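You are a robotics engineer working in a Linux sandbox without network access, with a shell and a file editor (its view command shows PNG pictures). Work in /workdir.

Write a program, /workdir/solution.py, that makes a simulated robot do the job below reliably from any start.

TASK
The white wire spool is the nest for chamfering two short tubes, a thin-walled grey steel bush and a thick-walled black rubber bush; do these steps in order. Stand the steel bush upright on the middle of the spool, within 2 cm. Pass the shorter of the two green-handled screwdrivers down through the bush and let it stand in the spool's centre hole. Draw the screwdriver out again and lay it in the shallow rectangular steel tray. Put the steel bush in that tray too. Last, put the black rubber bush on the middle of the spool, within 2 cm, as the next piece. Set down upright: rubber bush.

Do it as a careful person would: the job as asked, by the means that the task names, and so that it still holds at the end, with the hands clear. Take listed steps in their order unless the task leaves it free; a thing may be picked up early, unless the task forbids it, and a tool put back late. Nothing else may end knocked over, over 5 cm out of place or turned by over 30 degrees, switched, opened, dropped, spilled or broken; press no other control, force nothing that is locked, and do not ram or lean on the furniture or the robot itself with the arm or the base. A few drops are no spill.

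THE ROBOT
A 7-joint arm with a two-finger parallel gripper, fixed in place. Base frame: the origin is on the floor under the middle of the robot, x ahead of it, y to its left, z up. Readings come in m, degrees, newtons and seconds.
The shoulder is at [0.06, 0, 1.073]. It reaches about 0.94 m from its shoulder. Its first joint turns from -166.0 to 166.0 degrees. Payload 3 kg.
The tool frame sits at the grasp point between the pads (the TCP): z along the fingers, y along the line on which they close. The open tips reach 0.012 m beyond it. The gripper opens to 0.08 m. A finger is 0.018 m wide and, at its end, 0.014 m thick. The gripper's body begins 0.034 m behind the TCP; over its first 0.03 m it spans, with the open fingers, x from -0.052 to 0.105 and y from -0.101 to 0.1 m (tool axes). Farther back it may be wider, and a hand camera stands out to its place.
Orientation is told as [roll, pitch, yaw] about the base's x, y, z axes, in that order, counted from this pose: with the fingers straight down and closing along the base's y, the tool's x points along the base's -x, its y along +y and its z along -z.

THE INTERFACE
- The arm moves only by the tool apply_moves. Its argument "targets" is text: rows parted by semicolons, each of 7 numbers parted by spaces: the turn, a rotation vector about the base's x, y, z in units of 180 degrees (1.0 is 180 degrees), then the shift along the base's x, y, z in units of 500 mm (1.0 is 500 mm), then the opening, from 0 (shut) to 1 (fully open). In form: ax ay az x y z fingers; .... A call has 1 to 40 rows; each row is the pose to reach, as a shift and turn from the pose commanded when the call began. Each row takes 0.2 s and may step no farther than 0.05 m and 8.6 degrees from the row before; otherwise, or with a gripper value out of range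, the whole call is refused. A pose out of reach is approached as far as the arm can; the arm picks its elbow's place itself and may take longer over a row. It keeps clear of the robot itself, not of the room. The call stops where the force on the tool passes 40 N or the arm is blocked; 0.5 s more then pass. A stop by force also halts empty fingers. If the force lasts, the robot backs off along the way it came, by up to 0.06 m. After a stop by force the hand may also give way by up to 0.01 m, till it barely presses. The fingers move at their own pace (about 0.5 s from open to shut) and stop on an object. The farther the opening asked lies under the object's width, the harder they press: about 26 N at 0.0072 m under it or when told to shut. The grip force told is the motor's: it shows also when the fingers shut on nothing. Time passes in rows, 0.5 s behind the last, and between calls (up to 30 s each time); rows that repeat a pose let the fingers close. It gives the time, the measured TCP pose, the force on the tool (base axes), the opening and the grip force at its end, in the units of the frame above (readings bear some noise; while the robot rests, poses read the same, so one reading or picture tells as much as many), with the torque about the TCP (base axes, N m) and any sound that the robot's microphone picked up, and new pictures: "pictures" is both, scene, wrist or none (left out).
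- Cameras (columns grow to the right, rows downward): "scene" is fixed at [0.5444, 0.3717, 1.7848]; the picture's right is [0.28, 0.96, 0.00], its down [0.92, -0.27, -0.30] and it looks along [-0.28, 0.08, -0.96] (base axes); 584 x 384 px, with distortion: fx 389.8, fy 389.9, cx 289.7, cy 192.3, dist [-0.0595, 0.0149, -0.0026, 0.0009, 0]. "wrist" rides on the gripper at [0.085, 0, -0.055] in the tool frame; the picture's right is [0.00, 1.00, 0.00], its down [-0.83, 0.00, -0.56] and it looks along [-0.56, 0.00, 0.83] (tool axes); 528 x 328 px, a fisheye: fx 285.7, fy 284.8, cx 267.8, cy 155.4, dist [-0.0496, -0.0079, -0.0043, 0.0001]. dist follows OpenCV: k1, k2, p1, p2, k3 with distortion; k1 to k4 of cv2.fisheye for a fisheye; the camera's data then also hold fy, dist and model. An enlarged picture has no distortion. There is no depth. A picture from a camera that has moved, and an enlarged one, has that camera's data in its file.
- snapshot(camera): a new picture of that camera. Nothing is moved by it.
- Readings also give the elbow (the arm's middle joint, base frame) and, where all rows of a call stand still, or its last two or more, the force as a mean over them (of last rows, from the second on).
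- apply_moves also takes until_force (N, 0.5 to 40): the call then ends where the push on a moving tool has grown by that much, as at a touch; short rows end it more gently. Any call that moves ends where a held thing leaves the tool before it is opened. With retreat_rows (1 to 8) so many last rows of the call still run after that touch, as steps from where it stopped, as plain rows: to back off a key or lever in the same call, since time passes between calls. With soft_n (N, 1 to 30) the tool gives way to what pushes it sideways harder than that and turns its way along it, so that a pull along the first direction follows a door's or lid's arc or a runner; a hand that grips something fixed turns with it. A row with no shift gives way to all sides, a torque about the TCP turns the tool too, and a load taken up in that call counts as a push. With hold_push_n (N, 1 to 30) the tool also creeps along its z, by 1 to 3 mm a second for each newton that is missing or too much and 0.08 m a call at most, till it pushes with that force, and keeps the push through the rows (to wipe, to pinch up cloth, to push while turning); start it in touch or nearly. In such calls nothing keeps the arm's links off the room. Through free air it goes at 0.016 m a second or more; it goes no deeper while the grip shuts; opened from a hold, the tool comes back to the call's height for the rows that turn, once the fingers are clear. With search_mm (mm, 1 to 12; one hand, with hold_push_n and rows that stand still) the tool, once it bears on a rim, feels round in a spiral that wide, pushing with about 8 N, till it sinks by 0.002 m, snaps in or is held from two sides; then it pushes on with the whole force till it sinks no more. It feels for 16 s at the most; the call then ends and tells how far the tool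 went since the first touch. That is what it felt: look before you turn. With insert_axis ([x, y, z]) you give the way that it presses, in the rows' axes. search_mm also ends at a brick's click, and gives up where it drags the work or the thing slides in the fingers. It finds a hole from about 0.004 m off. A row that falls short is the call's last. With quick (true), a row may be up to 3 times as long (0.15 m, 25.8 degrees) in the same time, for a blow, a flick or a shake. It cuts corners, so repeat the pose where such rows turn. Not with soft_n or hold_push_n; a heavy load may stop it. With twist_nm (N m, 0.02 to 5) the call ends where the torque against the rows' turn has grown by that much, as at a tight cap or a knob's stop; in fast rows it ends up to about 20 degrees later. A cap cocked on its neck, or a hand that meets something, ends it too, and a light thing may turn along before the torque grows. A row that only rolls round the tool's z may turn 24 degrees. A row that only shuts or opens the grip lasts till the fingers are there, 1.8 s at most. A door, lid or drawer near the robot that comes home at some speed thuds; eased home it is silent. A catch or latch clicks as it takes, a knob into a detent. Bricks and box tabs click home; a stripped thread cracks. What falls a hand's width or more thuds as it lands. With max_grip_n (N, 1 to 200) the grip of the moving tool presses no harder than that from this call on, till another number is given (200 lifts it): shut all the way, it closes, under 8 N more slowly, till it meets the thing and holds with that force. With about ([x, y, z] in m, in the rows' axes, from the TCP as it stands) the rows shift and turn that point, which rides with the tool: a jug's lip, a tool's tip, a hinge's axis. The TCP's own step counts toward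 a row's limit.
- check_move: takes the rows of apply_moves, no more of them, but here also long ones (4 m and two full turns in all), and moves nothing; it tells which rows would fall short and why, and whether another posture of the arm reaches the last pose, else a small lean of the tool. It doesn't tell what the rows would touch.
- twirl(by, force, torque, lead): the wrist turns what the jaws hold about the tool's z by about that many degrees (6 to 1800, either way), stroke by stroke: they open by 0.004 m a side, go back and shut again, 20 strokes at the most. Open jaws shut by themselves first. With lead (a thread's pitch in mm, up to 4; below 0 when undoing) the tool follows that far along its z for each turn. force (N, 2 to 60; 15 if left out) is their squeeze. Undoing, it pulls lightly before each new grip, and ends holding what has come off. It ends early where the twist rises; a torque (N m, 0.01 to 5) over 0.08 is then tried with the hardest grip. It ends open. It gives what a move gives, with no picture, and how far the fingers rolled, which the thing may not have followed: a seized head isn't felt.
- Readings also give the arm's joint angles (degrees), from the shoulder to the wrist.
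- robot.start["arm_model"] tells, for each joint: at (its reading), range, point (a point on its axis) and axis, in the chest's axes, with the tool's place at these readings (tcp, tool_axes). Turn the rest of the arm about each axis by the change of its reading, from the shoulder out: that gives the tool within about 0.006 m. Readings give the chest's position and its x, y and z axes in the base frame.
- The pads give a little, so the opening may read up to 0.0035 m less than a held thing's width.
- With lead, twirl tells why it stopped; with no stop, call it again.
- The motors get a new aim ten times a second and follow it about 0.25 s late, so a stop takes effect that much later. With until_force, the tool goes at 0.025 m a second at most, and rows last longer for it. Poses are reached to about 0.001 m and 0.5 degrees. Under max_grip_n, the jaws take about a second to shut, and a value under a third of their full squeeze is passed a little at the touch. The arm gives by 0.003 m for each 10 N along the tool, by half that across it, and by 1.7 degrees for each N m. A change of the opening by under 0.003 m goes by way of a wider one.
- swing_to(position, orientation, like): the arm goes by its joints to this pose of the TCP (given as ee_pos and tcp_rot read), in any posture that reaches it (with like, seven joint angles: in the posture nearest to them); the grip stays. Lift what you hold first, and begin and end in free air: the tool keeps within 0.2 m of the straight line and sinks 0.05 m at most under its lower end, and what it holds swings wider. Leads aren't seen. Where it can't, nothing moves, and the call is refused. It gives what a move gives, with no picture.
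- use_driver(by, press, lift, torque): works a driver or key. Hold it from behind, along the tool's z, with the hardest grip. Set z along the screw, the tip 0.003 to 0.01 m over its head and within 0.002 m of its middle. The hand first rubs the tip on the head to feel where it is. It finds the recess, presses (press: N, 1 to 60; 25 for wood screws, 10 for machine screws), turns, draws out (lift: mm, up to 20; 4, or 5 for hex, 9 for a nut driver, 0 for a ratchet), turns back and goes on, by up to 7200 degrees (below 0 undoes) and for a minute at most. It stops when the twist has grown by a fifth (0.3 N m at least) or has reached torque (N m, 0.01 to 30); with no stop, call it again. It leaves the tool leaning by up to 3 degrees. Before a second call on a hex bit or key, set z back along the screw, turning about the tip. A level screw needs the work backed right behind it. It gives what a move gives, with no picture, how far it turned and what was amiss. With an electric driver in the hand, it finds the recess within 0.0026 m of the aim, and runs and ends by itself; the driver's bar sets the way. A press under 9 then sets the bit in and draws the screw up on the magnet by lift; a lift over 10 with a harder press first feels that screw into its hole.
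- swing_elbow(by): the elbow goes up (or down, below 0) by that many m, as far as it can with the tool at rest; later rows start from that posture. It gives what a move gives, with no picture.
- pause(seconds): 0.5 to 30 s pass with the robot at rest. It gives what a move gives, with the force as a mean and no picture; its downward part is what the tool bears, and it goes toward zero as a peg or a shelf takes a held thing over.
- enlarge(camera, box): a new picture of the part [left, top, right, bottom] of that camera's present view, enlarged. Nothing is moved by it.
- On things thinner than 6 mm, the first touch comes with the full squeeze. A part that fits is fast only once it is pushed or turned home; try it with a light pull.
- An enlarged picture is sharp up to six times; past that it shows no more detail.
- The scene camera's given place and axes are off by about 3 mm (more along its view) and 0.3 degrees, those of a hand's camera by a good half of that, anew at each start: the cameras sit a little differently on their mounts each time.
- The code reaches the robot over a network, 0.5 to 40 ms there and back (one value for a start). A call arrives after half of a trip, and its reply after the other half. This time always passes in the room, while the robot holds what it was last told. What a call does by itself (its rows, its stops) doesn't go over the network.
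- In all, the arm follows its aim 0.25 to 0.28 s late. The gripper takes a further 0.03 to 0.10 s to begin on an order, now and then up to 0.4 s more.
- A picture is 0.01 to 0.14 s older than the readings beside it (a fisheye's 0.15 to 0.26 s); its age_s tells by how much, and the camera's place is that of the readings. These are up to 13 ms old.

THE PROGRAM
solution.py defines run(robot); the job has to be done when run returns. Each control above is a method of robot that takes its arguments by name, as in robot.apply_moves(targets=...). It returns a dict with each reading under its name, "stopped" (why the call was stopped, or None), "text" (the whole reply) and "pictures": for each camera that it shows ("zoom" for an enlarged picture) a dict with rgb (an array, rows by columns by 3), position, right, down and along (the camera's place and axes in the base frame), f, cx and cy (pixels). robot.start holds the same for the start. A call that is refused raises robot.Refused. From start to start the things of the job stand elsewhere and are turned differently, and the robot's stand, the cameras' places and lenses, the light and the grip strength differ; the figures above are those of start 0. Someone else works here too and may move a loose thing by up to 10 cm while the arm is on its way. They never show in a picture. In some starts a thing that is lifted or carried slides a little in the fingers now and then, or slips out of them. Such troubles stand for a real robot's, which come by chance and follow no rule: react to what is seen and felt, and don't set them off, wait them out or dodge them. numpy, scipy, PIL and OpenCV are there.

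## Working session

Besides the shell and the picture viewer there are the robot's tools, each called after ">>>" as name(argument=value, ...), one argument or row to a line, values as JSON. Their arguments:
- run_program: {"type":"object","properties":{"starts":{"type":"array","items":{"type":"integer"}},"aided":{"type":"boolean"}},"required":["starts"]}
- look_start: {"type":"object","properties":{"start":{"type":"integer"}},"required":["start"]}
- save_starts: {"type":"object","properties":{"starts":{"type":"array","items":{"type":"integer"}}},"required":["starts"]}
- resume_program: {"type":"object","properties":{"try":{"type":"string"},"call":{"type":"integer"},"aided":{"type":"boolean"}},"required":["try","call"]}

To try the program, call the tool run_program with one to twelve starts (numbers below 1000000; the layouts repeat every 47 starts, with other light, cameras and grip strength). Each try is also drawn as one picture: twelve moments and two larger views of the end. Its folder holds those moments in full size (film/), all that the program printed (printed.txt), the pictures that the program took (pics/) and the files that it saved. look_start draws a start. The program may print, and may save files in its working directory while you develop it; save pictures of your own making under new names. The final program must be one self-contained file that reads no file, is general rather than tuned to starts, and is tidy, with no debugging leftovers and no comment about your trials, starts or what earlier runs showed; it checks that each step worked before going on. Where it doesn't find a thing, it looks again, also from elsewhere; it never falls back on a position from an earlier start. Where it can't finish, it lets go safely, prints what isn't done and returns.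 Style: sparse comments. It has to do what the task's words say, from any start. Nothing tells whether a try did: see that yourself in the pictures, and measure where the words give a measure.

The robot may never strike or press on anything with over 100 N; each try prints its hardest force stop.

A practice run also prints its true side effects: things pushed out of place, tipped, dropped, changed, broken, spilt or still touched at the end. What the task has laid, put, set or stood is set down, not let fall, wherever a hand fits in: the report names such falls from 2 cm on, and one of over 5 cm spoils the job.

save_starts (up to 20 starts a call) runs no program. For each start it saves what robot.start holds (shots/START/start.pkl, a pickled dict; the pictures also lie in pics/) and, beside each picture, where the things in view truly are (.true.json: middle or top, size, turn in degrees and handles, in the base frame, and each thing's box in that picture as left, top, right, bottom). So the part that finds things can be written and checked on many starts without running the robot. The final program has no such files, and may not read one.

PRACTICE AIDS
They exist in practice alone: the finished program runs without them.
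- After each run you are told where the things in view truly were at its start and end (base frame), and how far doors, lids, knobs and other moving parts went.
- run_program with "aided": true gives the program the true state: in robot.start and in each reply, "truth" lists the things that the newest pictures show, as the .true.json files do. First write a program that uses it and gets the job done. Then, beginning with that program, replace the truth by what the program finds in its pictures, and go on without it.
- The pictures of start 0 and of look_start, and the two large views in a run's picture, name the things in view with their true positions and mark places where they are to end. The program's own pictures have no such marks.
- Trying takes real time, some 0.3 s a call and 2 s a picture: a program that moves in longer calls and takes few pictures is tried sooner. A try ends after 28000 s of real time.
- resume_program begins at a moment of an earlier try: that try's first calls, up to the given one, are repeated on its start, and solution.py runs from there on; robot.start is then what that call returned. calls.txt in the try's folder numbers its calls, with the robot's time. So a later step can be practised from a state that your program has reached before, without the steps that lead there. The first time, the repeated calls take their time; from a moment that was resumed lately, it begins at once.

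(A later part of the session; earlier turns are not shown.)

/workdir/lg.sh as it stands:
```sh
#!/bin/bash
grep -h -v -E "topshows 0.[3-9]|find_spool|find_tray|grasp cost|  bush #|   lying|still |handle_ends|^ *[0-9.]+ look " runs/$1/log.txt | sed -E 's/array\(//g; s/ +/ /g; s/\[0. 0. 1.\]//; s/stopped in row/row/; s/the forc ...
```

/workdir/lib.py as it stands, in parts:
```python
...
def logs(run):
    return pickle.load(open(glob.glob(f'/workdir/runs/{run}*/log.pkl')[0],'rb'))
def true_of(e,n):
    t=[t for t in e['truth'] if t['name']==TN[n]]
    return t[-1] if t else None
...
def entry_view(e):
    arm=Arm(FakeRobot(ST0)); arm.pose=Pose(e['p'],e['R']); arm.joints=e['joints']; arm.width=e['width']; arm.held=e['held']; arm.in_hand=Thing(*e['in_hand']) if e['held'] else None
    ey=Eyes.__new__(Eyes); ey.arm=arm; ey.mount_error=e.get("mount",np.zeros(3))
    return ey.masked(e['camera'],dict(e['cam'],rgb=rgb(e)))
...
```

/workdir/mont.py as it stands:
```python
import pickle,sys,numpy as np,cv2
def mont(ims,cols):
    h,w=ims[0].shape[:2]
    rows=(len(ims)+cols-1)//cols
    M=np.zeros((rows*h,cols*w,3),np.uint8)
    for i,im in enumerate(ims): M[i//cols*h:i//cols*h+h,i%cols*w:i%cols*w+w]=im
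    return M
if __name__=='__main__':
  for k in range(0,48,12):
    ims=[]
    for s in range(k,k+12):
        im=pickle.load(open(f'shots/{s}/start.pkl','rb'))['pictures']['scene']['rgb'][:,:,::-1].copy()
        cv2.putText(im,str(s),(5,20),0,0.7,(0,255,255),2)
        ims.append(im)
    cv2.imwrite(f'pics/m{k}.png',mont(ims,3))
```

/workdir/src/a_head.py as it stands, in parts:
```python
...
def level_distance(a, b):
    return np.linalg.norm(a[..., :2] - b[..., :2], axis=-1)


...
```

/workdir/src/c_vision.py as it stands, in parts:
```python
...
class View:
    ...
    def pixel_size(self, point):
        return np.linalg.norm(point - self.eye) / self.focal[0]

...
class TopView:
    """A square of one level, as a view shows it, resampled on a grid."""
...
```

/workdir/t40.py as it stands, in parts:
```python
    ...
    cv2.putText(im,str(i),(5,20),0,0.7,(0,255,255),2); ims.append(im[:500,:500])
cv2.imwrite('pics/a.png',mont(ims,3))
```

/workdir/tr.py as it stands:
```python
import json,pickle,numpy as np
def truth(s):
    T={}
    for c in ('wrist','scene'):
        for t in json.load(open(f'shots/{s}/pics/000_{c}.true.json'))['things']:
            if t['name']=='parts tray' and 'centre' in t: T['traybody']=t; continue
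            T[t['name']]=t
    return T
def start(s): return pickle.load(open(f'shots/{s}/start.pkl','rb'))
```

```bash
cd /workdir && ./lg.sh 018_start34 | sed -n '/pick rubber/,$p' | head -90; cat runs/018_start34/printed.txt; python - <<'E'
from lib import *
L=logs('018_start34')
for i,e in enumerate(L):
    t=true_of(e,'rubber')
    if t and not e['zoom']: print(i,e['camera'],e['held'],{k:t[k] for k in t if k not in('name','box')})
E
```

```text
 235.8 pick rubber on_spool (356s)
 240.2 find rubber #38 True [0.677 0.329 0.773]  [-1.1 -0.1 0. ] tilt 0 [0.76, 0.786]
 242.7 find rubber #39 True [0.677 0.328 0.773]  [-1.3 -1.3 0. ] tilt 0 [0.76, 0.786]
 248.3 lower False -0.3 mm above end
 249.8 grip 0.0258 [1.146 0. 3.605] [ 0.002 0. -1. ]
 251.6 put on_spool spool (381s)
 253.9 STOP row 9: the held thing left the tool; th [0.5857, 0.4294, 0.8526] [-1.3, 1.7, 0.8] 0.0002
 253.9 recover the rubber bush slipped out of the fingers (385s)
 259.6 find rubber #43 True [0.651 0.36 0.773]  [-2. 0.2 0. ] tilt 0 [0.76, 0.786]
 262.6 find rubber #45 True [0.651 0.36 0.773]  [-1.6 0.2 0. ] tilt 0 [0.76, 0.786]
 268.8 find spool #46 True [0.212 0.572 0.815] [-2.2 -0.8] tilt 0 [0.76, 0.815]
 268.8 pick rubber on_spool (410s)
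 275.1 find rubber #48 True [0.652 0.36 0.773]  [-1.4 0.4 0. ] tilt 0 [0.76, 0.786]
 277.5 find rubber #49 True [0.652 0.359 0.773]  [-1.4 -0.6 0. ] tilt 0 [0.76, 0.786]
 283.3 lower False -0.3 mm above end
 284.9 grip 0.0290 [0.937 0. 3.901] [ 0.002 -0. -1. ]
 286.6 put on_spool spool (434s)
 290.8 STOP row 18: the held thing left the tool; t [0.3676, 0.5491, 0.8598] [-2.7, 1.6, 1.4] 0.0001
 290.8 recover the rubber bush slipped out of the fingers (440s)
 296.2 find rubber #52 True [0.424 0.544 0.773] [ 0.5 -0.87 -0. ] [-1.1 -0.5 0. ] tilt 90 [0.753, 0.792]
 298.7 find rubber #54 True [0.424 0.545 0.773] [ 0.5 -0.87 -0. ] [-0.9 -0.3 0. ] tilt 90 [0.753, 0.792]
 302.3 find spool #55 True [0.212 0.573 0.815] [-1.6 -0.4] tilt 0 [0.76, 0.815]
 302.3 pick rubber on_spool (459s)
 315.0 find rubber #57 True [0.425 0.543 0.773] [ 0.5 -0.87 -0. ] [ 0.5 -1.5 0. ] tilt 90 [0.753, 0.792]
 315.0 wire #57 205
 317.0 wire #58 400
 317.0 best_drag ([-0.015, 0.026, 0. ]), np.float64(0.4500000000000002)) hindrance 12.7
 329.2 STOP row 7: force [0.4255, 0.5437, 0.7977] [-0.1, 0.4, 0.4] 0.0
 329.2 lower True 6.0 mm above end
 331.4 DRAG [-0.015 0.026 0. ] [0.411 0.571 0.806]
 341.8 find rubber #61 True [0.423 0.547 0.773] [ 0.5 -0.87 -0. ] [-1.5 0.5 0. ] tilt 90 [0.753, 0.792]
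 341.8 wire #61 65
 345.2 wire #62 290
 345.2 best_drag ([-0.015, 0.026, 0. ]), np.float64(0.4500000000000002)) hindrance 7.7
 356.9 STOP row 8: force [0.4236, 0.5482, 0.7979] [-1.0, -1.3, 0.0] 0.0
 356.9 lower True 6.2 mm above end
 359.0 DRAG [-0.015 0.026 0. ] [0.409 0.574 0.801]
 363.4 find rubber #64 True [0.41 0.571 0.773]  [-1.5 -0.1 0. ] tilt 180 [0.76, 0.786]
 363.4 wire #64 75
 366.7 wire #65 90
 370.5 find rubber #66 True [0.411 0.571 0.773]  [-1.1 -0.3 0. ] tilt 180 [0.76, 0.786]
 375.1 lower False 1.0 mm above end
 376.7 grip 0.0295 [ 0.424 -0. 4.498] [-0.005 0. -1. ]
 378.5 put on_spool spool (553s)
 381.8 inhand rubber #67 w 0.0295 [ 0.424 -0. 4.498] ang -90.3 toolerr ([-0.372, 0.246, 0.203]), 'tilt', 180, [0.867, 0.893])
 381.8 find spool #67 True [0.212 0.572 0.815] [-1.6 -0.6] tilt 0 [0.76, 0.815]
 388.3 STOP row 9: force [0.2123, 0.5721, 0.8328] [-0.4, -0.2, 0.4] 0.0295
 388.3 lower True 12.3 mm above end
 388.3 let_go (570s)
 395.1 find spool #68 True [0.213 0.573 0.815] [-1.2 -0.2] tilt 0 [0.76, 0.815]
 395.1 find rubber #69 True [0.211 0.572 0.828]  [-0.9 -0. 0. ] tilt 180 [0.815, 0.841]
 400.2 find tray #70 True [0.576 0.589 0.785] [0.59 0.81 0. ] [ 1.2 -6.7] tilt 0 [0.76, 0.785]
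 402.9 find driver #71 True [0.553 0.564 0.774] [0.6 0.8 0. ] [-0.3 -0.7 0. ] tilt 135 [0.76, 0.788]
 405.5 find steel #73 True [0.584 0.544 0.774]  [-1.2 -0. 0. ] tilt 0 [0.764, 0.784]
 405.5 leave (596s)
 410.5 end (601s)
the short screwdriver slipped out of the fingers; trying again
the rubber bush slipped out of the fingers; trying again
the rubber bush slipped out of the fingers; trying again
2 wrist None {'centre': [0.678, 0.329, 0.773], 'size': [0.03, 0.026, 0.026], 'yaw': 163.0, 'tilt': 0, 'foot_top_z': [0.76, 0.786]}
3 wrist None {'centre': [0.678, 0.329, 0.773], 'size': [0.03, 0.026, 0.026], 'yaw': 163.0, 'tilt': 0, 'foot_top_z': [0.76, 0.786]}
4 wrist None {'centre': [0.678, 0.329, 0.773], 'size': [0.03, 0.026, 0.026], 'yaw': 163.0, 'tilt': 0, 'foot_top_z': [0.76, 0.786]}
5 wrist None {'centre': [0.678, 0.329, 0.773], 'size': [0.03, 0.026, 0.026], 'yaw': 163.0, 'tilt': 0, 'foot_top_z': [0.76, 0.786]}
7 wrist None {'centre': [0.678, 0.329, 0.773], 'size': [0.03, 0.026, 0.026], 'yaw': 163.0, 'tilt': 0, 'foot_top_z': [0.76, 0.786]}
8 wrist steel {'centre': [0.678, 0.329, 0.773], 'size': [0.03, 0.026, 0.026], 'yaw': 163.0, 'tilt': 0, 'foot_top_z': [0.76, 0.786]}
9 wrist None {'centre': [0.678, 0.329, 0.773], 'size': [0.03, 0.026, 0.026], 'yaw': 163.0, 'tilt': 0, 'foot_top_z': [0.76, 0.786]}
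11 wrist None {'centre': [0.678, 0.329, 0.773], 'size': [0.03, 0.026, 0.026], 'yaw': 163.0, 'tilt': 0, 'foot_top_z': [0.76, 0.786]}
12 wrist None {'centre': [0.678, 0.329, 0.773], 'size': [0.03, 0.026, 0.026], 'yaw': 163.0, 'tilt': 0, 'foot_top_z': [0.76, 0.786]}
13 wrist None {'centre': [0.678, 0.329, 0.773], 'size': [0.03, 0.026, 0.026], 'yaw': 163.0, 'tilt': 0, 'foot_top_z': [0.76, 0.786]}
14 wrist None {'centre': [0.678, 0.329, 0.773], 'size': [0.03, 0.026, 0.026], 'yaw': 163.0, 'tilt': 0, 'foot_top_z': [0.76, 0.786]}
15 wrist None {'centre': [0.678, 0.329, 0.773], 'size': [0.03, 0.026, 0.026], 'yaw': 163.0, 'tilt': 0, 'foot_top_z': [0.76, 0.786]}
16 wrist None {'centre': [0.678, 0.329, 0.773], 'size': [0.03, 0.026, 0.026], 'yaw': 163.0, 'tilt': 0, 'foot_top_z': [0.76, 0.786]}
17 wrist None {'centre': [0.678, 0.329, 0.773], 'size': [0.03, 0.026, 0.026], 'yaw': 163.0, 'tilt': 0, 'foot_top_z': [0.76, 0.786]}
18 wrist None {'centre': [0.678, 0.329, 0.773], 'size': [0.03, 0.026, 0.026], 'yaw': 163.0, 'tilt': 0, 'foot_top_z': [0.76, 0.786]}
20 wrist None {'centre': [0.678, 0.329, 0.773], 'size': [0.03, 0.026, 0.026], 'yaw': 163.0, 'tilt': 0, 'foot_top_z': [0.76, 0.786]}
21 wrist None {'centre': [0.678, 0.329, 0.773], 'size': [0.03, 0.026, 0.026], 'yaw': 163.0, 'tilt': 0, 'foot_top_z': [0.76, 0.786]}
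22 wrist driver {'centre': [0.678, 0.329, 0.773], 'size': [0.03, 0.026, 0.026], 'yaw': 163.0, 'tilt': 0, 'foot_top_z': [0.76, 0.786]}
23 wrist driver {'centre': [0.678, 0.329, 0.773], 'size': [0.03, 0.026, 0.026], 'yaw': 163.0, 'tilt': 0, 'foot_top_z': [0.76, 0.786]}
24 wrist None {'centre': [0.678, 0.329, 0.773], 'size': [0.03, 0.026, 0.026], 'yaw': 163.0, 'tilt': 0, 'foot_top_z': [0.76, 0.786]}
25 wrist None {'centre': [0.678, 0.329, 0.773], 'size': [0.03, 0.026, 0.026], 'yaw': 163.0, 'tilt': 0, 'foot_top_z': [0.76, 0.786]}
26 wrist None {'centre': [0.678, 0.329, 0.773], 'size': [0.03, 0.026, 0.026], 'yaw': 163.0, 'tilt': 0, 'foot_top_z': [0.76, 0.786]}
27 wrist None {'centre': [0.678, 0.329, 0.773], 'size': [0.03, 0.026, 0.026], 'yaw': 163.0, 'tilt': 0, 'foot_top_z': [0.76, 0.786]}
28 wrist driver {'centre': [0.678, 0.329, 0.773], 'size': [0.03, 0.026, 0.026], 'yaw': 163.0, 'tilt': 0, 'foot_top_z': [0.76, 0.786]}
29 wrist driver {'centre': [0.678, 0.329, 0.773], 'size': [0.03, 0.026, 0.026], 'yaw': 163.0, 'tilt': 0, 'foot_top_z': [0.76, 0.786]}
30 wrist None {'centre': [0.678, 0.329, 0.773], 'size': [0.03, 0.026, 0.026], 'yaw': 163.0, 'tilt': 0, 'foot_top_z': [0.76, 0.786]}
31 wrist None {'centre': [0.678, 0.329, 0.773], 'size': [0.03, 0.026, 0.026], 'yaw': 163.0, 'tilt': 0, 'foot_top_z': [0.76, 0.786]}
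33 wrist None {'centre': [0.678, 0.329, 0.773], 'size': [0.03, 0.026, 0.026], 'yaw': 163.0, 'tilt': 0, 'foot_top_z': [0.76, 0.786]}
34 wrist steel {'centre': [0.678, 0.329, 0.773], 'size': [0.03, 0.026, 0.026], 'yaw': 163.0, 'tilt': 0, 'foot_top_z': [0.76, 0.786]}
35 wrist None {'centre': [0.678, 0.329, 0.773], 'size': [0.03, 0.026, 0.026], 'yaw': 163.0, 'tilt': 0, 'foot_top_z': [0.76, 0.786]}
37 wrist None {'centre': [0.678, 0.329, 0.773], 'size': [0.03, 0.026, 0.026], 'yaw': 163.0, 'tilt': 0, 'foot_top_z': [0.76, 0.786]}
39 wrist None {'centre': [0.678, 0.329, 0.773], 'size': [0.03, 0.026, 0.026], 'yaw': 163.0, 'tilt': 0, 'foot_top_z': [0.76, 0.786]}
40 wrist None {'centre': [0.653, 0.36, 0.773], 'size': [0.03, 0.026, 0.026], 'yaw': 168.0, 'tilt': 0, 'foot_top_z': [0.76, 0.786]}
44 wrist None {'centre': [0.653, 0.36, 0.773], 'size': [0.03, 0.026, 0.026], 'yaw': 168.0, 'tilt': 0, 'foot_top_z': [0.76, 0.786]}
46 wrist None {'centre': [0.653, 0.36, 0.773], 'size': [0.03, 0.026, 0.026], 'yaw': 168.0, 'tilt': 0, 'foot_top_z': [0.76, 0.786]}
47 wrist None {'centre': [0.653, 0.36, 0.773], 'size': [0.03, 0.026, 0.026], 'yaw': 168.0, 'tilt': 0, 'foot_top_z': [0.76, 0.786]}
49 wrist None {'centre': [0.653, 0.36, 0.773], 'size': [0.03, 0.026, 0.026], 'yaw': 168.0, 'tilt': 0, 'foot_top_z': [0.76, 0.786]}
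50 wrist None {'centre': [0.425, 0.545, 0.773], 'size': [0.03, 0.026, 0.026], 'yaw': -150.0, 'tilt': 90, 'foot_top_z': [0.753, 0.792]}
53 wrist None {'centre': [0.425, 0.545, 0.773], 'size': [0.03, 0.026, 0.026], 'yaw': -150.0, 'tilt': 90, 'foot_top_z': [0.753, 0.792]}
55 wrist None {'centre': [0.425, 0.545, 0.773], 'size': [0.03, 0.026, 0.026], 'yaw': -150.0, 'tilt': 90, 'foot_top_z': [0.753, 0.792]}
56 wrist None {'centre': [0.425, 0.545, 0.773], 'size': [0.03, 0.026, 0.026], 'yaw': -150.0, 'tilt': 90, 'foot_top_z': [0.753, 0.792]}
58 wrist None {'centre': [0.425, 0.545, 0.773], 'size': [0.03, 0.026, 0.026], 'yaw': -150.0, 'tilt': 90, 'foot_top_z': [0.753, 0.792]}
59 wrist None {'centre': [0.425, 0.547, 0.773], 'size': [0.03, 0.026, 0.026], 'yaw': -150.0, 'tilt': 90, 'foot_top_z': [0.753, 0.792]}
62 wrist None {'centre': [0.425, 0.547, 0.773], 'size': [0.03, 0.026, 0.026], 'yaw': -150.0, 'tilt': 90, 'foot_top_z': [0.753, 0.792]}
63 wrist None {'centre': [0.412, 0.571, 0.773], 'size': [0.03, 0.026, 0.026], 'yaw': -90.0, 'tilt': 180, 'foot_top_z': [0.76, 0.786]}
65 wrist None {'centre': [0.412, 0.571, 0.773], 'size': [0.03, 0.026, 0.026], 'yaw': -90.0, 'tilt': 180, 'foot_top_z': [0.76, 0.786]}
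66 wrist None {'centre': [0.412, 0.571, 0.773], 'size': [0.03, 0.026, 0.026], 'yaw': -90.0, 'tilt': 180, 'foot_top_z': [0.76, 0.786]}
67 wrist rubber {'centre': [0.212, 0.572, 0.88], 'size': [0.03, 0.026, 0.026], 'yaw': -90.0, 'tilt': 180, 'foot_top_z': [0.867, 0.893]}
68 wrist None {'centre': [0.212, 0.572, 0.828], 'size': [0.03, 0.026, 0.026], 'yaw': -90.0, 'tilt': 180, 'foot_top_z': [0.815, 0.841]}
70 wrist None {'centre': [0.212, 0.572, 0.828], 'size': [0.03, 0.026, 0.026], 'yaw': -90.0, 'tilt': 180, 'foot_top_z': [0.815, 0.841]}
71 wrist None {'centre': [0.212, 0.572, 0.828], 'size': [0.03, 0.026, 0.026], 'yaw': -90.0, 'tilt': 180, 'foot_top_z': [0.815, 0.841]}
72 wrist None {'centre': [0.212, 0.572, 0.828], 'size': [0.03, 0.026, 0.026], 'yaw': -90.0, 'tilt': 180, 'foot_top_z': [0.815, 0.841]}
```

```bash
cd /workdir && grep -n -E "snapshot|enlarge" runs/018_start34/calls.txt | sed -n '36,42p;62,72p'; ls runs/018_start34/pics | tail -30 | tr '\n' ' '; for f in runs/0{09,10,11,12,13,14,15,16,17,18}_*/log.txt; do if grep -q -E "recover the (rubber|steel) bush slipped" $f; then echo == $f; grep -E -B1 -A25 "recover the (rubber|steel) bush slipped" $f | grep -E "STOP.*left|recover|find (rubber|steel).*True" | awk '/recover/{n=0} {if(n<2||/STOP/)print; n++}' | sed -E 's/array\(//g; s/ +/ /g; s/stopped in row/row/' | cut -c1-150; fi; done
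```

```text
173:173 235.8 s snapshot
174:174 235.9 s enlarge
177:177 240.2 s snapshot
178:178 240.3 s enlarge
181:181 242.7 s snapshot
195:195 259.6 s snapshot
196:196 259.7 s enlarge
257:257 342.3 s enlarge
260:260 345.2 s snapshot
271:271 363.5 s snapshot
272:272 363.6 s enlarge
275:275 366.7 s snapshot
278:278 370.6 s snapshot
286:286 381.8 s snapshot
297:297 395.2 s snapshot
298:298 395.5 s enlarge
301:301 400.2 s snapshot
304:304 402.9 s snapshot
291_wrist.json 291_wrist.png 292_zoom.json 292_zoom.png 293_zoom.json 293_zoom.png 297_wrist.json 297_wrist.png 309_wrist.json 309_wrist.png 310_zoom.json 310_zoom.png 313_wrist.json 313_wrist.png 316_wrist.json 316_wrist.png 324_wrist.json 324_wrist.png 336_wrist.json 336_wrist.png 337_zoom.json 337_zoom.png 340_wrist.json 340_wrist.png 343_wrist.json 343_wrist.png 347_wrist.json 347_wrist.png 348_zoom.json 348_zoom.png == runs/009_start1/log.txt
 32.3 STOP row 10: the held thing left the tool; t [0.5417, 0.2024, 0.8653] [-1.1, 1.9, 2.2] 0.0
 32.3 recover the steel bush slipped out of the fingers (62s)
 37.6 find steel #12 True [0.384 0.133 0.776] [-0.152 0.988 0. ] [-217.8 -44.4 5.6] tilt 0 [0.76, 0.78]
== runs/010_start31/log.txt
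 28.9 STOP row 8: the held thing left the tool; th [0.2106, 0.7422, 0.8517] [2.2, -0.7, 1.6] 0.0
 28.9 recover the steel bush slipped out of the fingers (38s)
 34.1 find steel #8 True [0.157 0.752 0.77 ] [0. 0. 1.] [ 1.8 -1.5 0. ] tilt 0 [0.76, 0.78]
 363.5 STOP row 13: the held thing left the tool; t [0.4339, 0.557, 0.8527] [-0.9, 0.6, -0.9] 0.0002
 363.5 recover the steel bush slipped out of the fingers (529s)
 374.2 find steel #67 True [0.409 0.531 0.776] [1. 0. 0.] [0.9 1.7 0.8] tilt 90 [0.76, 0.791]
== runs/011_start6/log.txt
 106.9 STOP row 6: the held thing left the tool; th [0.2866, 0.6043, 0.8151] [0.9, -0.5, -0.1] 0.0
 106.9 recover the steel bush slipped out of the fingers (181s)
 112.0 find steel #21 True [0.285 0.6 0.77 ] [0. 0. 1.] [-0.7 0.8 0. ] tilt 0 [0.76, 0.78]
== runs/012_start15/log.txt
 43.3 STOP row 6: the held thing left the tool; th [0.1992, 0.753, 0.8145] [0.0, 0.2, 0.8] 0.0004
 43.3 recover the steel bush slipped out of the fingers (95s)
 50.6 find steel #12 True [0.198 0.752 0.77 ] [0. 0. 1.] [ 0.5 -1.4 0. ] tilt 0 [0.76, 0.78]
== runs/012_start24/log.txt
 46.4 STOP row 14: the held thing left the tool; t [0.3172, 0.6867, 0.856] [2.4, -0.7, 1.3] 0.0
 46.4 recover the steel bush slipped out of the fingers (100s)
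 52.3 find steel #10 True [0.315 0.736 0.77 ] [0. 0. 1.] [-0.5 0.7 0. ] tilt 180 [0.76, 0.78]
 77.5 STOP row 6: the held thing left the tool; th [0.3156, 0.7342, 0.8154] [0.5, 0.0, 0.2] 0.0
 77.5 recover the steel bush slipped out of the fingers (176s)
 82.5 find steel #18 True [0.311 0.739 0.77 ] [0. 0. 1.] [-1.3 1.1 0. ] tilt 180 [0.76, 0.78]
 102.9 STOP row 6: the held thing left the tool; th [0.3108, 0.7386, 0.8154] [-0.2, -0.3, -0.8] 0.0001
 102.9 recover the steel bush slipped out of the fingers (225s)
 108.0 find steel #24 True [0.311 0.74 0.77 ] [0. 0. 1.] [-0.2 1.2 0. ] tilt 180 [0.76, 0.78]
 131.7 STOP row 18: the held thing left the tool; t [0.4633, 0.4867, 0.879] [1.6, -1.6, 0.8] 0.0
 131.7 recover the steel bush slipped out of the fingers (284s)
 136.8 find steel #31 True [0.426 0.583 0.77 ] [0. 0. 1.] [-1.1 0.8 0. ] tilt 180 [0.76, 0.78]
 156.4 STOP row 6: the held thing left the tool; th [0.4265, 0.5823, 0.8162] [0.0, -0.5, 0.0] 0.0001
 156.4 recover the steel bush slipped out of the fingers (346s)
 161.7 find steel #39 True [0.426 0.581 0.77 ] [0. 0. 1.] -
== runs/012_start45/log.txt
 221.9 recover the steel bush slipped out of the fingers (482s)
 222.7 STOP row 2: the held thing left the tool; th [0.0872, 0.5795, 0.8708] [0.0, 0.0, 0.7] 0.0003
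== runs/012_start6/log.txt
 252.4 recover the rubber bush slipped out of the fingers (557s)
 253.3 STOP row 2: the held thing left the tool; th [0.4701, 0.2205, 0.8208] [-1.1, -0.3, -0.2] 0.0
== runs/012_start9/log.txt
 39.6 STOP row 6: the held thing left the tool; th [0.6742, 0.4905, 0.8168] [0.1, -0.1, 0.9] 0.0
 39.6 recover the steel bush slipped out of the fingers (91s)
 45.0 find steel #9 True [0.674 0.49 0.77 ] [0. 0. 1.] [-1.6 -1.3 0. ] tilt 0 [0.76, 0.78]
== runs/016_start41/log.txt
 43.5 STOP row 7: the held thing left the tool; th [0.5792, 0.1588, 0.8586] [0.3, 0.8, 0.4] 0.0002
 43.5 recover the steel bush slipped out of the fingers (109s)
 49.6 find steel #12 True [0.626 0.23 0.776] [0.54 0.84 0. ] [-0.6 0.1 0.7] tilt 90 [0.753, 0.798]
 230.0 STOP row 9: the held thing left the tool; th [0.6372, 0.0963, 0.8564] [0.1, -1.3, -0.8] 0.0002
 230.0 recover the steel bush slipped out of the fingers (458s)
 235.2 find steel #44 True [0.595 0.103 0.825] [0. 0. 1.] [ 0.7 1.8 -1. ] tilt 1 [0.816, 0.837]
== runs/016_start5/log.txt
 58.1 STOP row 12: the held thing left the tool; t [0.2902, 0.6033, 0.8668] [1.6, -0.6, -0.7] 0.0002
 58.1 recover the steel bush slipped out of the fingers (148s)
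 64.7 find steel #16 True [0.202 0.587 0.77 ] [0. 0. 1.] [ 0.9 -0.1 0. ] tilt 0 [0.76, 0.78]
== runs/016_start8/log.txt
 177.2 STOP row 7: the held thing left the tool; th [0.2698, 0.6072, 0.8523] [0.7, 0.3, 2.0] 0.0
 177.2 recover the steel bush slipped out of the fingers (457s)
 182.3 find steel #120 True [0.233 0.676 0.77 ] [0. 0. 1.] [1.3 1.2 0. ] tilt 0 [0.76, 0.78]
 410.6 STOP row 13: the held thing left the tool; t [0.3274, 0.453, 0.8634] [-3.8, 2.0, 0.3] 0.0004
 410.6 recover the steel bush slipped out of the fingers (915s)
 423.2 find steel #180 True [0.363 0.362 0.776] [-0.36 -0.93 -0. ] [-0.7 -0.7 0.7] tilt 90 [0.753, 0.798]
== runs/017_start12/log.txt
 178.8 STOP row 13: the held thing left the tool; t [0.4903, 0.5203, 0.8516] [-0.1, 0.1, 0.1] 0.0
 178.8 recover the steel bush slipped out of the fingers (289s)
 184.0 find steel #28 True [0.426 0.496 0.77 ] [0. 0. 1.] [-0.6 1.6 0. ] tilt 0 [0.76, 0.78]
== runs/017_start22/log.txt
 45.3 STOP row 9: the held thing left the tool; th [0.2346, 0.5446, 0.853] [0.0, 0.3, -0.4] 0.0
 45.3 recover the steel bush slipped out of the fingers (86s)
 52.6 find steel #22 True [0.172 0.601 0.776] [-0.26 0.97 0. ] [10.6 2.4 0.7] tilt 90 [0.755, 0.796]
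== runs/017_start26/log.txt
 48.1 STOP row 7: the held thing left the tool; th [0.2448, 0.5292, 0.8541] [1.5, -1.4, 1.4] 0.0
 48.1 recover the steel bush slipped out of the fingers (90s)
 53.6 find steel #22 True [0.206 0.582 0.77 ] [0. 0. 1.] [ 0.7 -0.8 0. ] tilt 0 [0.76, 0.78]
== runs/017_start8/log.txt
 158.8 STOP row 6: the held thing left the tool; th [0.284, 0.4948, 0.8698] [-0.5, 0.7, -0.5] 0.0
 158.8 recover the steel bush slipped out of the fingers (267s)
 163.9 find steel #26 True [0.284 0.493 0.825] [0. 0. 1.] [-0.4 -0.3 0. ] tilt 0 [0.815, 0.835]
== runs/018_start34/log.txt
 253.9 STOP row 9: the held thing left the tool; th [0.5857, 0.4294, 0.8526] [-1.3, 1.7, 0.8] 0.0002
 253.9 recover the rubber bush slipped out of the fingers (385s)
 259.6 find rubber #43 True [0.651 0.36 0.773] [0. 0. 1.] [-2. 0.2 0. ] tilt 0 [0.76, 0.786]
 290.8 STOP row 18: the held thing left the tool; t [0.3676, 0.5491, 0.8598] [-2.7, 1.6, 1.4] 0.0001
 290.8 recover the rubber bush slipped out of the fingers (440s)
 296.2 find rubber #52 True [0.424 0.544 0.773] [ 0.5 -0.87 -0. ] [-1.1 -0.5 0. ] tilt 90 [0.753, 0.792]
== runs/018_start35/log.txt
 37.2 STOP row 7: the held thing left the tool; th [0.5915, 0.3383, 0.8535] [2.1, -0.3, 1.1] 0.0
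 37.2 recover the steel bush slipped out of the fingers (58s)
 42.4 find steel #10 True [0.56 0.352 0.776] [-1. -0.03 -0. ] [-0.8 -1.1 0.7] tilt 90 [0.753, 0.798]
== runs/018_start40/log.txt
 227.4 recover the rubber bush slipped out of the fingers (347s)
 228.2 STOP row 2: the held thing left the tool; th [0.4713, 0.3274, 0.8182] [-0.3, 0.1, 0.7] 0.0
== runs/018_start42/log.txt
 46.1 recover the steel bush slipped out of the fingers (79s)
 46.8 STOP row 1: the held thing left the tool; th [0.6116, 0.1453, 0.8161] [-0.9, 0.0, 0.0] 0.0001grep: runs/013_*/log.txt: No such file or directory
```

```bash
cd /workdir && cat > t44.py <<'E'
from lib import *
L=logs('018_start34'); ims=[]
for i in (38,39,43,45,48,49,64,65,66,69):
    e=L[i]; v=entry_view(e); t=true_of(e,'rubber'); c=np.array(t['centre'])
    c=c+(e['things']['rubber'][0]-c if level_distance(e['things']['rubber'][0],c)<.004 else 0)
    top=TopView(v,c+[0,0,.013],.019,.038/380); im=np.exp(top.log)-12
    im=(255*(im.clip(0,130)/130)**.7).astype(np.uint8)[:380,:380,::-1].copy()
    cv2.putText(im,'%d tilt %d yaw %d px %.2f'%(i,t['tilt'],t['yaw'],v.pixel_size(c)*1e3),(5,16),0,.5,(0,0,255),1); ims.append(im)
cv2.imwrite('pics/a.png',mont(ims,5))
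E
python t44.py
```

```text
(no output)
```

View /workdir/pics/a.png

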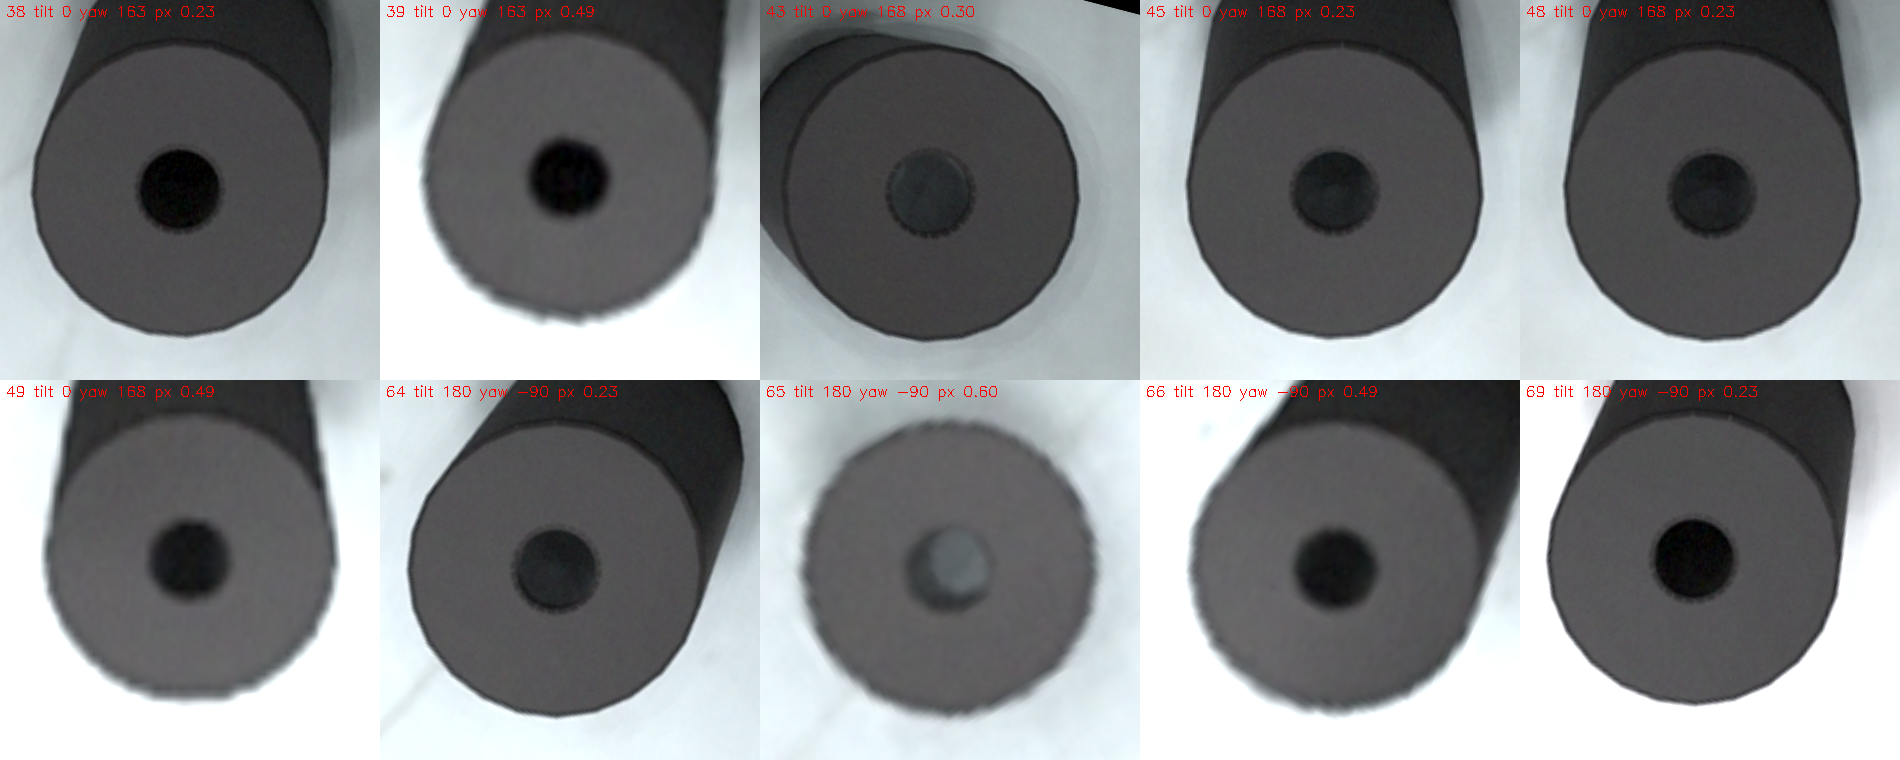

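```bash
cd /workdir && for r in 010_start31:363 016_start41:43 016_start8:410 017_start22:45 018_start35:37; do f=runs/${r%:*}/log.txt; echo == $f; awk -v t=${r#*:} '$1>t-8 && $1<t+75' $f | grep -E "grip 0|STOP.*left|find steel.*True|topshows|let_go|DRAG|find spool.*True" | sed -E 's/array\(//g; s/ +/ /g; s/stopped in row/row/' | cut -c1-130 | head -22; done
```

```text
== runs/010_start31/log.txt
 358.4 grip 0.0312 [-0.545 -0. 5.6 ] [ 0.002 -0. -1. ]
 363.5 STOP row 13: the held thing left the tool; t [0.4339, 0.557, 0.8527] [-0.9, 0.6, -0.9] 0.0002
 374.2 find steel #67 True [0.409 0.531 0.776] [1. 0. 0.] [0.9 1.7 0.8] tilt 90 [0.76, 0.791]
 382.8 find steel #77 True [0.405 0.529 0.776] [ 1. -0.017 0. ] [-2.9 0.1 0.8] tilt 90 [0.76, 0.791]
 403.6 find steel #80 True [0.407 0.526 0.776] [ 1. -0.017 0. ] [-0.9 -2.7 0.8] tilt 90 [0.76, 0.791]
 417.2 find steel #83 True [0.408 0.527 0.776] [ 1. -0.017 0. ] [ 0.1 -2.5 0.8] tilt 90 [0.76, 0.791]
 429.1 find steel #86 True [0.408 0.526 0.776] [ 1. -0.017 0. ] [-0.3 -2.7 0.8] tilt 90 [0.76, 0.791]
== runs/016_start41/log.txt
 39.8 grip 0.0315 [-2.984 -0. 7.32 ] [ 0.408 -0. -0.913]
 43.5 STOP row 7: the held thing left the tool; th [0.5792, 0.1588, 0.8586] [0.3, 0.8, 0.4] 0.0002
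 49.6 topshows -0.49
 49.6 find steel #12 True [0.626 0.23 0.776] [0.54 0.84 0. ] [-0.6 0.1 0.7] tilt 90 [0.753, 0.798]
 52.0 topshows -0.02
 52.0 find steel #14 True [0.627 0.23 0.776] [0.56 0.83 0. ] [-0.4 0.1 0.7] tilt 90 [0.753, 0.798]
 55.0 find spool #15 True [0.545 0.105 0.815] [-0. 0.] tilt 1 [0.759, 0.817]
 64.0 topshows 0.54
 64.0 find steel #17 True [0.627 0.23 0.776] [0.53 0.85 0. ] [ 0. -0.5 0.7] tilt 90 [0.753, 0.798]
 68.2 topshows 0.45
 68.2 find steel #18 True [0.627 0.23 0.776] [0.54 0.84 0. ] [ 0.2 -0.1 0.7] tilt 90 [0.753, 0.798]
 74.1 grip 0.0322 [ 0.061 -0. -0.801] [1. 0. 0.002]
 88.2 find spool #20 True [0.546 0.106 0.815] [0.6 1.2] tilt 1 [0.759, 0.817]
 95.4 let_go (239s)
 102.3 find spool #22 True [0.545 0.106 0.815] [0.2 1. ] tilt 1 [0.759, 0.817]
 102.3 topshows 0.67
 102.3 find steel #23 True [0.548 0.109 0.825] [0. 0. 1.] [ 0.2 0.8 -1. ] tilt 1 [0.816, 0.836]
== runs/016_start8/log.txt
 405.7 grip 0.0311 [-0.127 -0. 4.299] [-0.005 0. -1. ]
 410.6 STOP row 13: the held thing left the tool; t [0.3274, 0.453, 0.8634] [-3.8, 2.0, 0.3] 0.0004
 423.2 topshows -0.50
 423.2 find steel #180 True [0.363 0.362 0.776] [-0.36 -0.93 -0. ] [-0.7 -0.7 0.7] tilt 90 [0.753, 0.798]
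 426.4 topshows -0.28
 426.4 find steel #182 True [0.364 0.362 0.776] [-0.36 -0.93 -0. ] [-0.3 -0.7 0.7] tilt 90 [0.753, 0.798]
 430.2 find spool #183 True [0.282 0.493 0.815] [0.2 0.4] tilt 0 [0.76, 0.815]
 436.9 topshows 0.35
 436.9 find steel #185 True [0.364 0.364 0.776] [-0.37 -0.93 -0. ] [0.1 1.3 0.7] tilt 90 [0.753, 0.798]
 439.2 topshows 0.48
 439.2 find steel #186 True [0.364 0.364 0.776] [-0.37 -0.93 -0. ] [0.5 0.7 0.7] tilt 90 [0.753, 0.798]
 446.3 grip 0.0317 [1.534 0. 0.2 ] [ 1. -0. 0.]
 454.7 find spool #188 True [0.283 0.493 0.815] [ 1.4 -0.3] tilt 0 [0.76, 0.815]
 464.4 find spool #190 True [0.284 0.493 0.815] [1.6 0.3] tilt 0 [0.76, 0.815]
 468.8 find spool #192 True [0.283 0.493 0.815] [1.2 0.1] tilt 0 [0.76, 0.815]
 477.5 find spool #194 True [0.283 0.493 0.815] [1.2 0.1] tilt 0 [0.76, 0.815]
 482.0 find spool #196 True [0.283 0.493 0.815] [1.2 0.1] tilt 0 [0.76, 0.815]
== runs/017_start22/log.txt
 41.3 grip 0.0322 [-0.694 0. 4.803] [-0.003 0. -1. ]
 45.3 STOP row 9: the held thing left the tool; th [0.2346, 0.5446, 0.853] [0.0, 0.3, -0.4] 0.0
 52.6 topshows -0.03
 52.6 find steel #22 True [0.172 0.601 0.776] [-0.26 0.97 0. ] [10.6 2.4 0.7] tilt 90 [0.755, 0.796]
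 55.0 topshows 0.59
 55.0 find steel #24 True [0.162 0.6 0.776] [-0.16 0.99 0. ] [1.2 1. 0.7] tilt 90 [0.755, 0.796]
 57.9 find spool #25 True [0.313 0.51 0.815] [1.5 0.5] tilt 1 [0.76, 0.817]
 61.1 topshows 0.63
 61.1 find steel #27 True [0.162 0.6 0.776] [-0.16 0.99 0. ] [1.2 0.8 0.7] tilt 90 [0.755, 0.796]
 63.2 topshows 0.41
 63.2 find steel #28 True [0.162 0.601 0.776] [-0.16 0.99 0. ] [1. 2. 0.7] tilt 90 [0.755, 0.796]
 72.2 grip 0.0319 [-0.804 0. 0.105] [ 1. 0. -0.002]
 85.4 find spool #30 True [0.312 0.508 0.815] [ 0.1 -0.8] tilt 1 [0.76, 0.817]
 93.5 let_go (178s)
 100.5 find spool #32 True [0.312 0.509 0.815] [ 0.1 -0.5] tilt 1 [0.76, 0.817]
 100.5 topshows 0.56
 100.5 find steel #33 True [0.317 0.514 0.825] [0. 0. 1.] [ 0.4 -0.1 -1. ] tilt 1 [0.815, 0.836]
 104.3 find spool #34 True [0.312 0.508 0.815] [-0.1 -0.9] tilt 1 [0.76, 0.817]
 104.3 topshows 0.57
 104.3 find steel #35 True [0.317 0.514 0.825] [0. 0. 1.] [ 0.1 0.3 -1. ] tilt 1 [0.815, 0.836]
 106.8 topshows 0.65
 106.8 find steel #36 True [0.318 0.513 0.825] [0. 0. 1.] [ 0.9 -0.9 -1. ] tilt 1 [0.815, 0.836]
== runs/018_start35/log.txt
 33.4 grip 0.0313 [-0.089 0. 4.002] [-0.002 0. -1. ]
 37.2 STOP row 7: the held thing left the tool; th [0.5915, 0.3383, 0.8535] [2.1, -0.3, 1.1] 0.0
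 42.4 topshows -0.46
 42.4 find steel #10 True [0.56 0.352 0.776] [-1. -0.03 -0. ] [-0.8 -1.1 0.7] tilt 90 [0.753, 0.798]
 45.5 find spool #11 True [0.541 0.222 0.815] [-0.1 -0.2] tilt 0 [0.76, 0.815]
 56.2 topshows 0.53
 56.2 find steel #13 True [0.561 0.353 0.776] [-1. -0.02 -0. ] [ 0.2 -0.3 0.7] tilt 90 [0.753, 0.798]
 75.9 DRAG [0.03 0. 0. ] [0.593 0.352 0.803]
 80.5 topshows 0.47
 80.5 find steel #16 True [0.591 0.353 0.776] [-1. -0.02 -0. ] [ 0.2 -0.9 0.7] tilt 90 [0.753, 0.798]
 88.2 topshows 0.34
 88.2 find steel #18 True [0.59 0.353 0.776] [-1. -0.03 -0. ] [-1. -1.1 0.7] tilt 90 [0.753, 0.798]
 97.2 grip 0.0317 [1.093 0. 3.983] [ 1. -0. 0.002]
 105.9 find spool #20 True [0.541 0.222 0.815] [-0.1 0.3] tilt 0 [0.76, 0.815]
```

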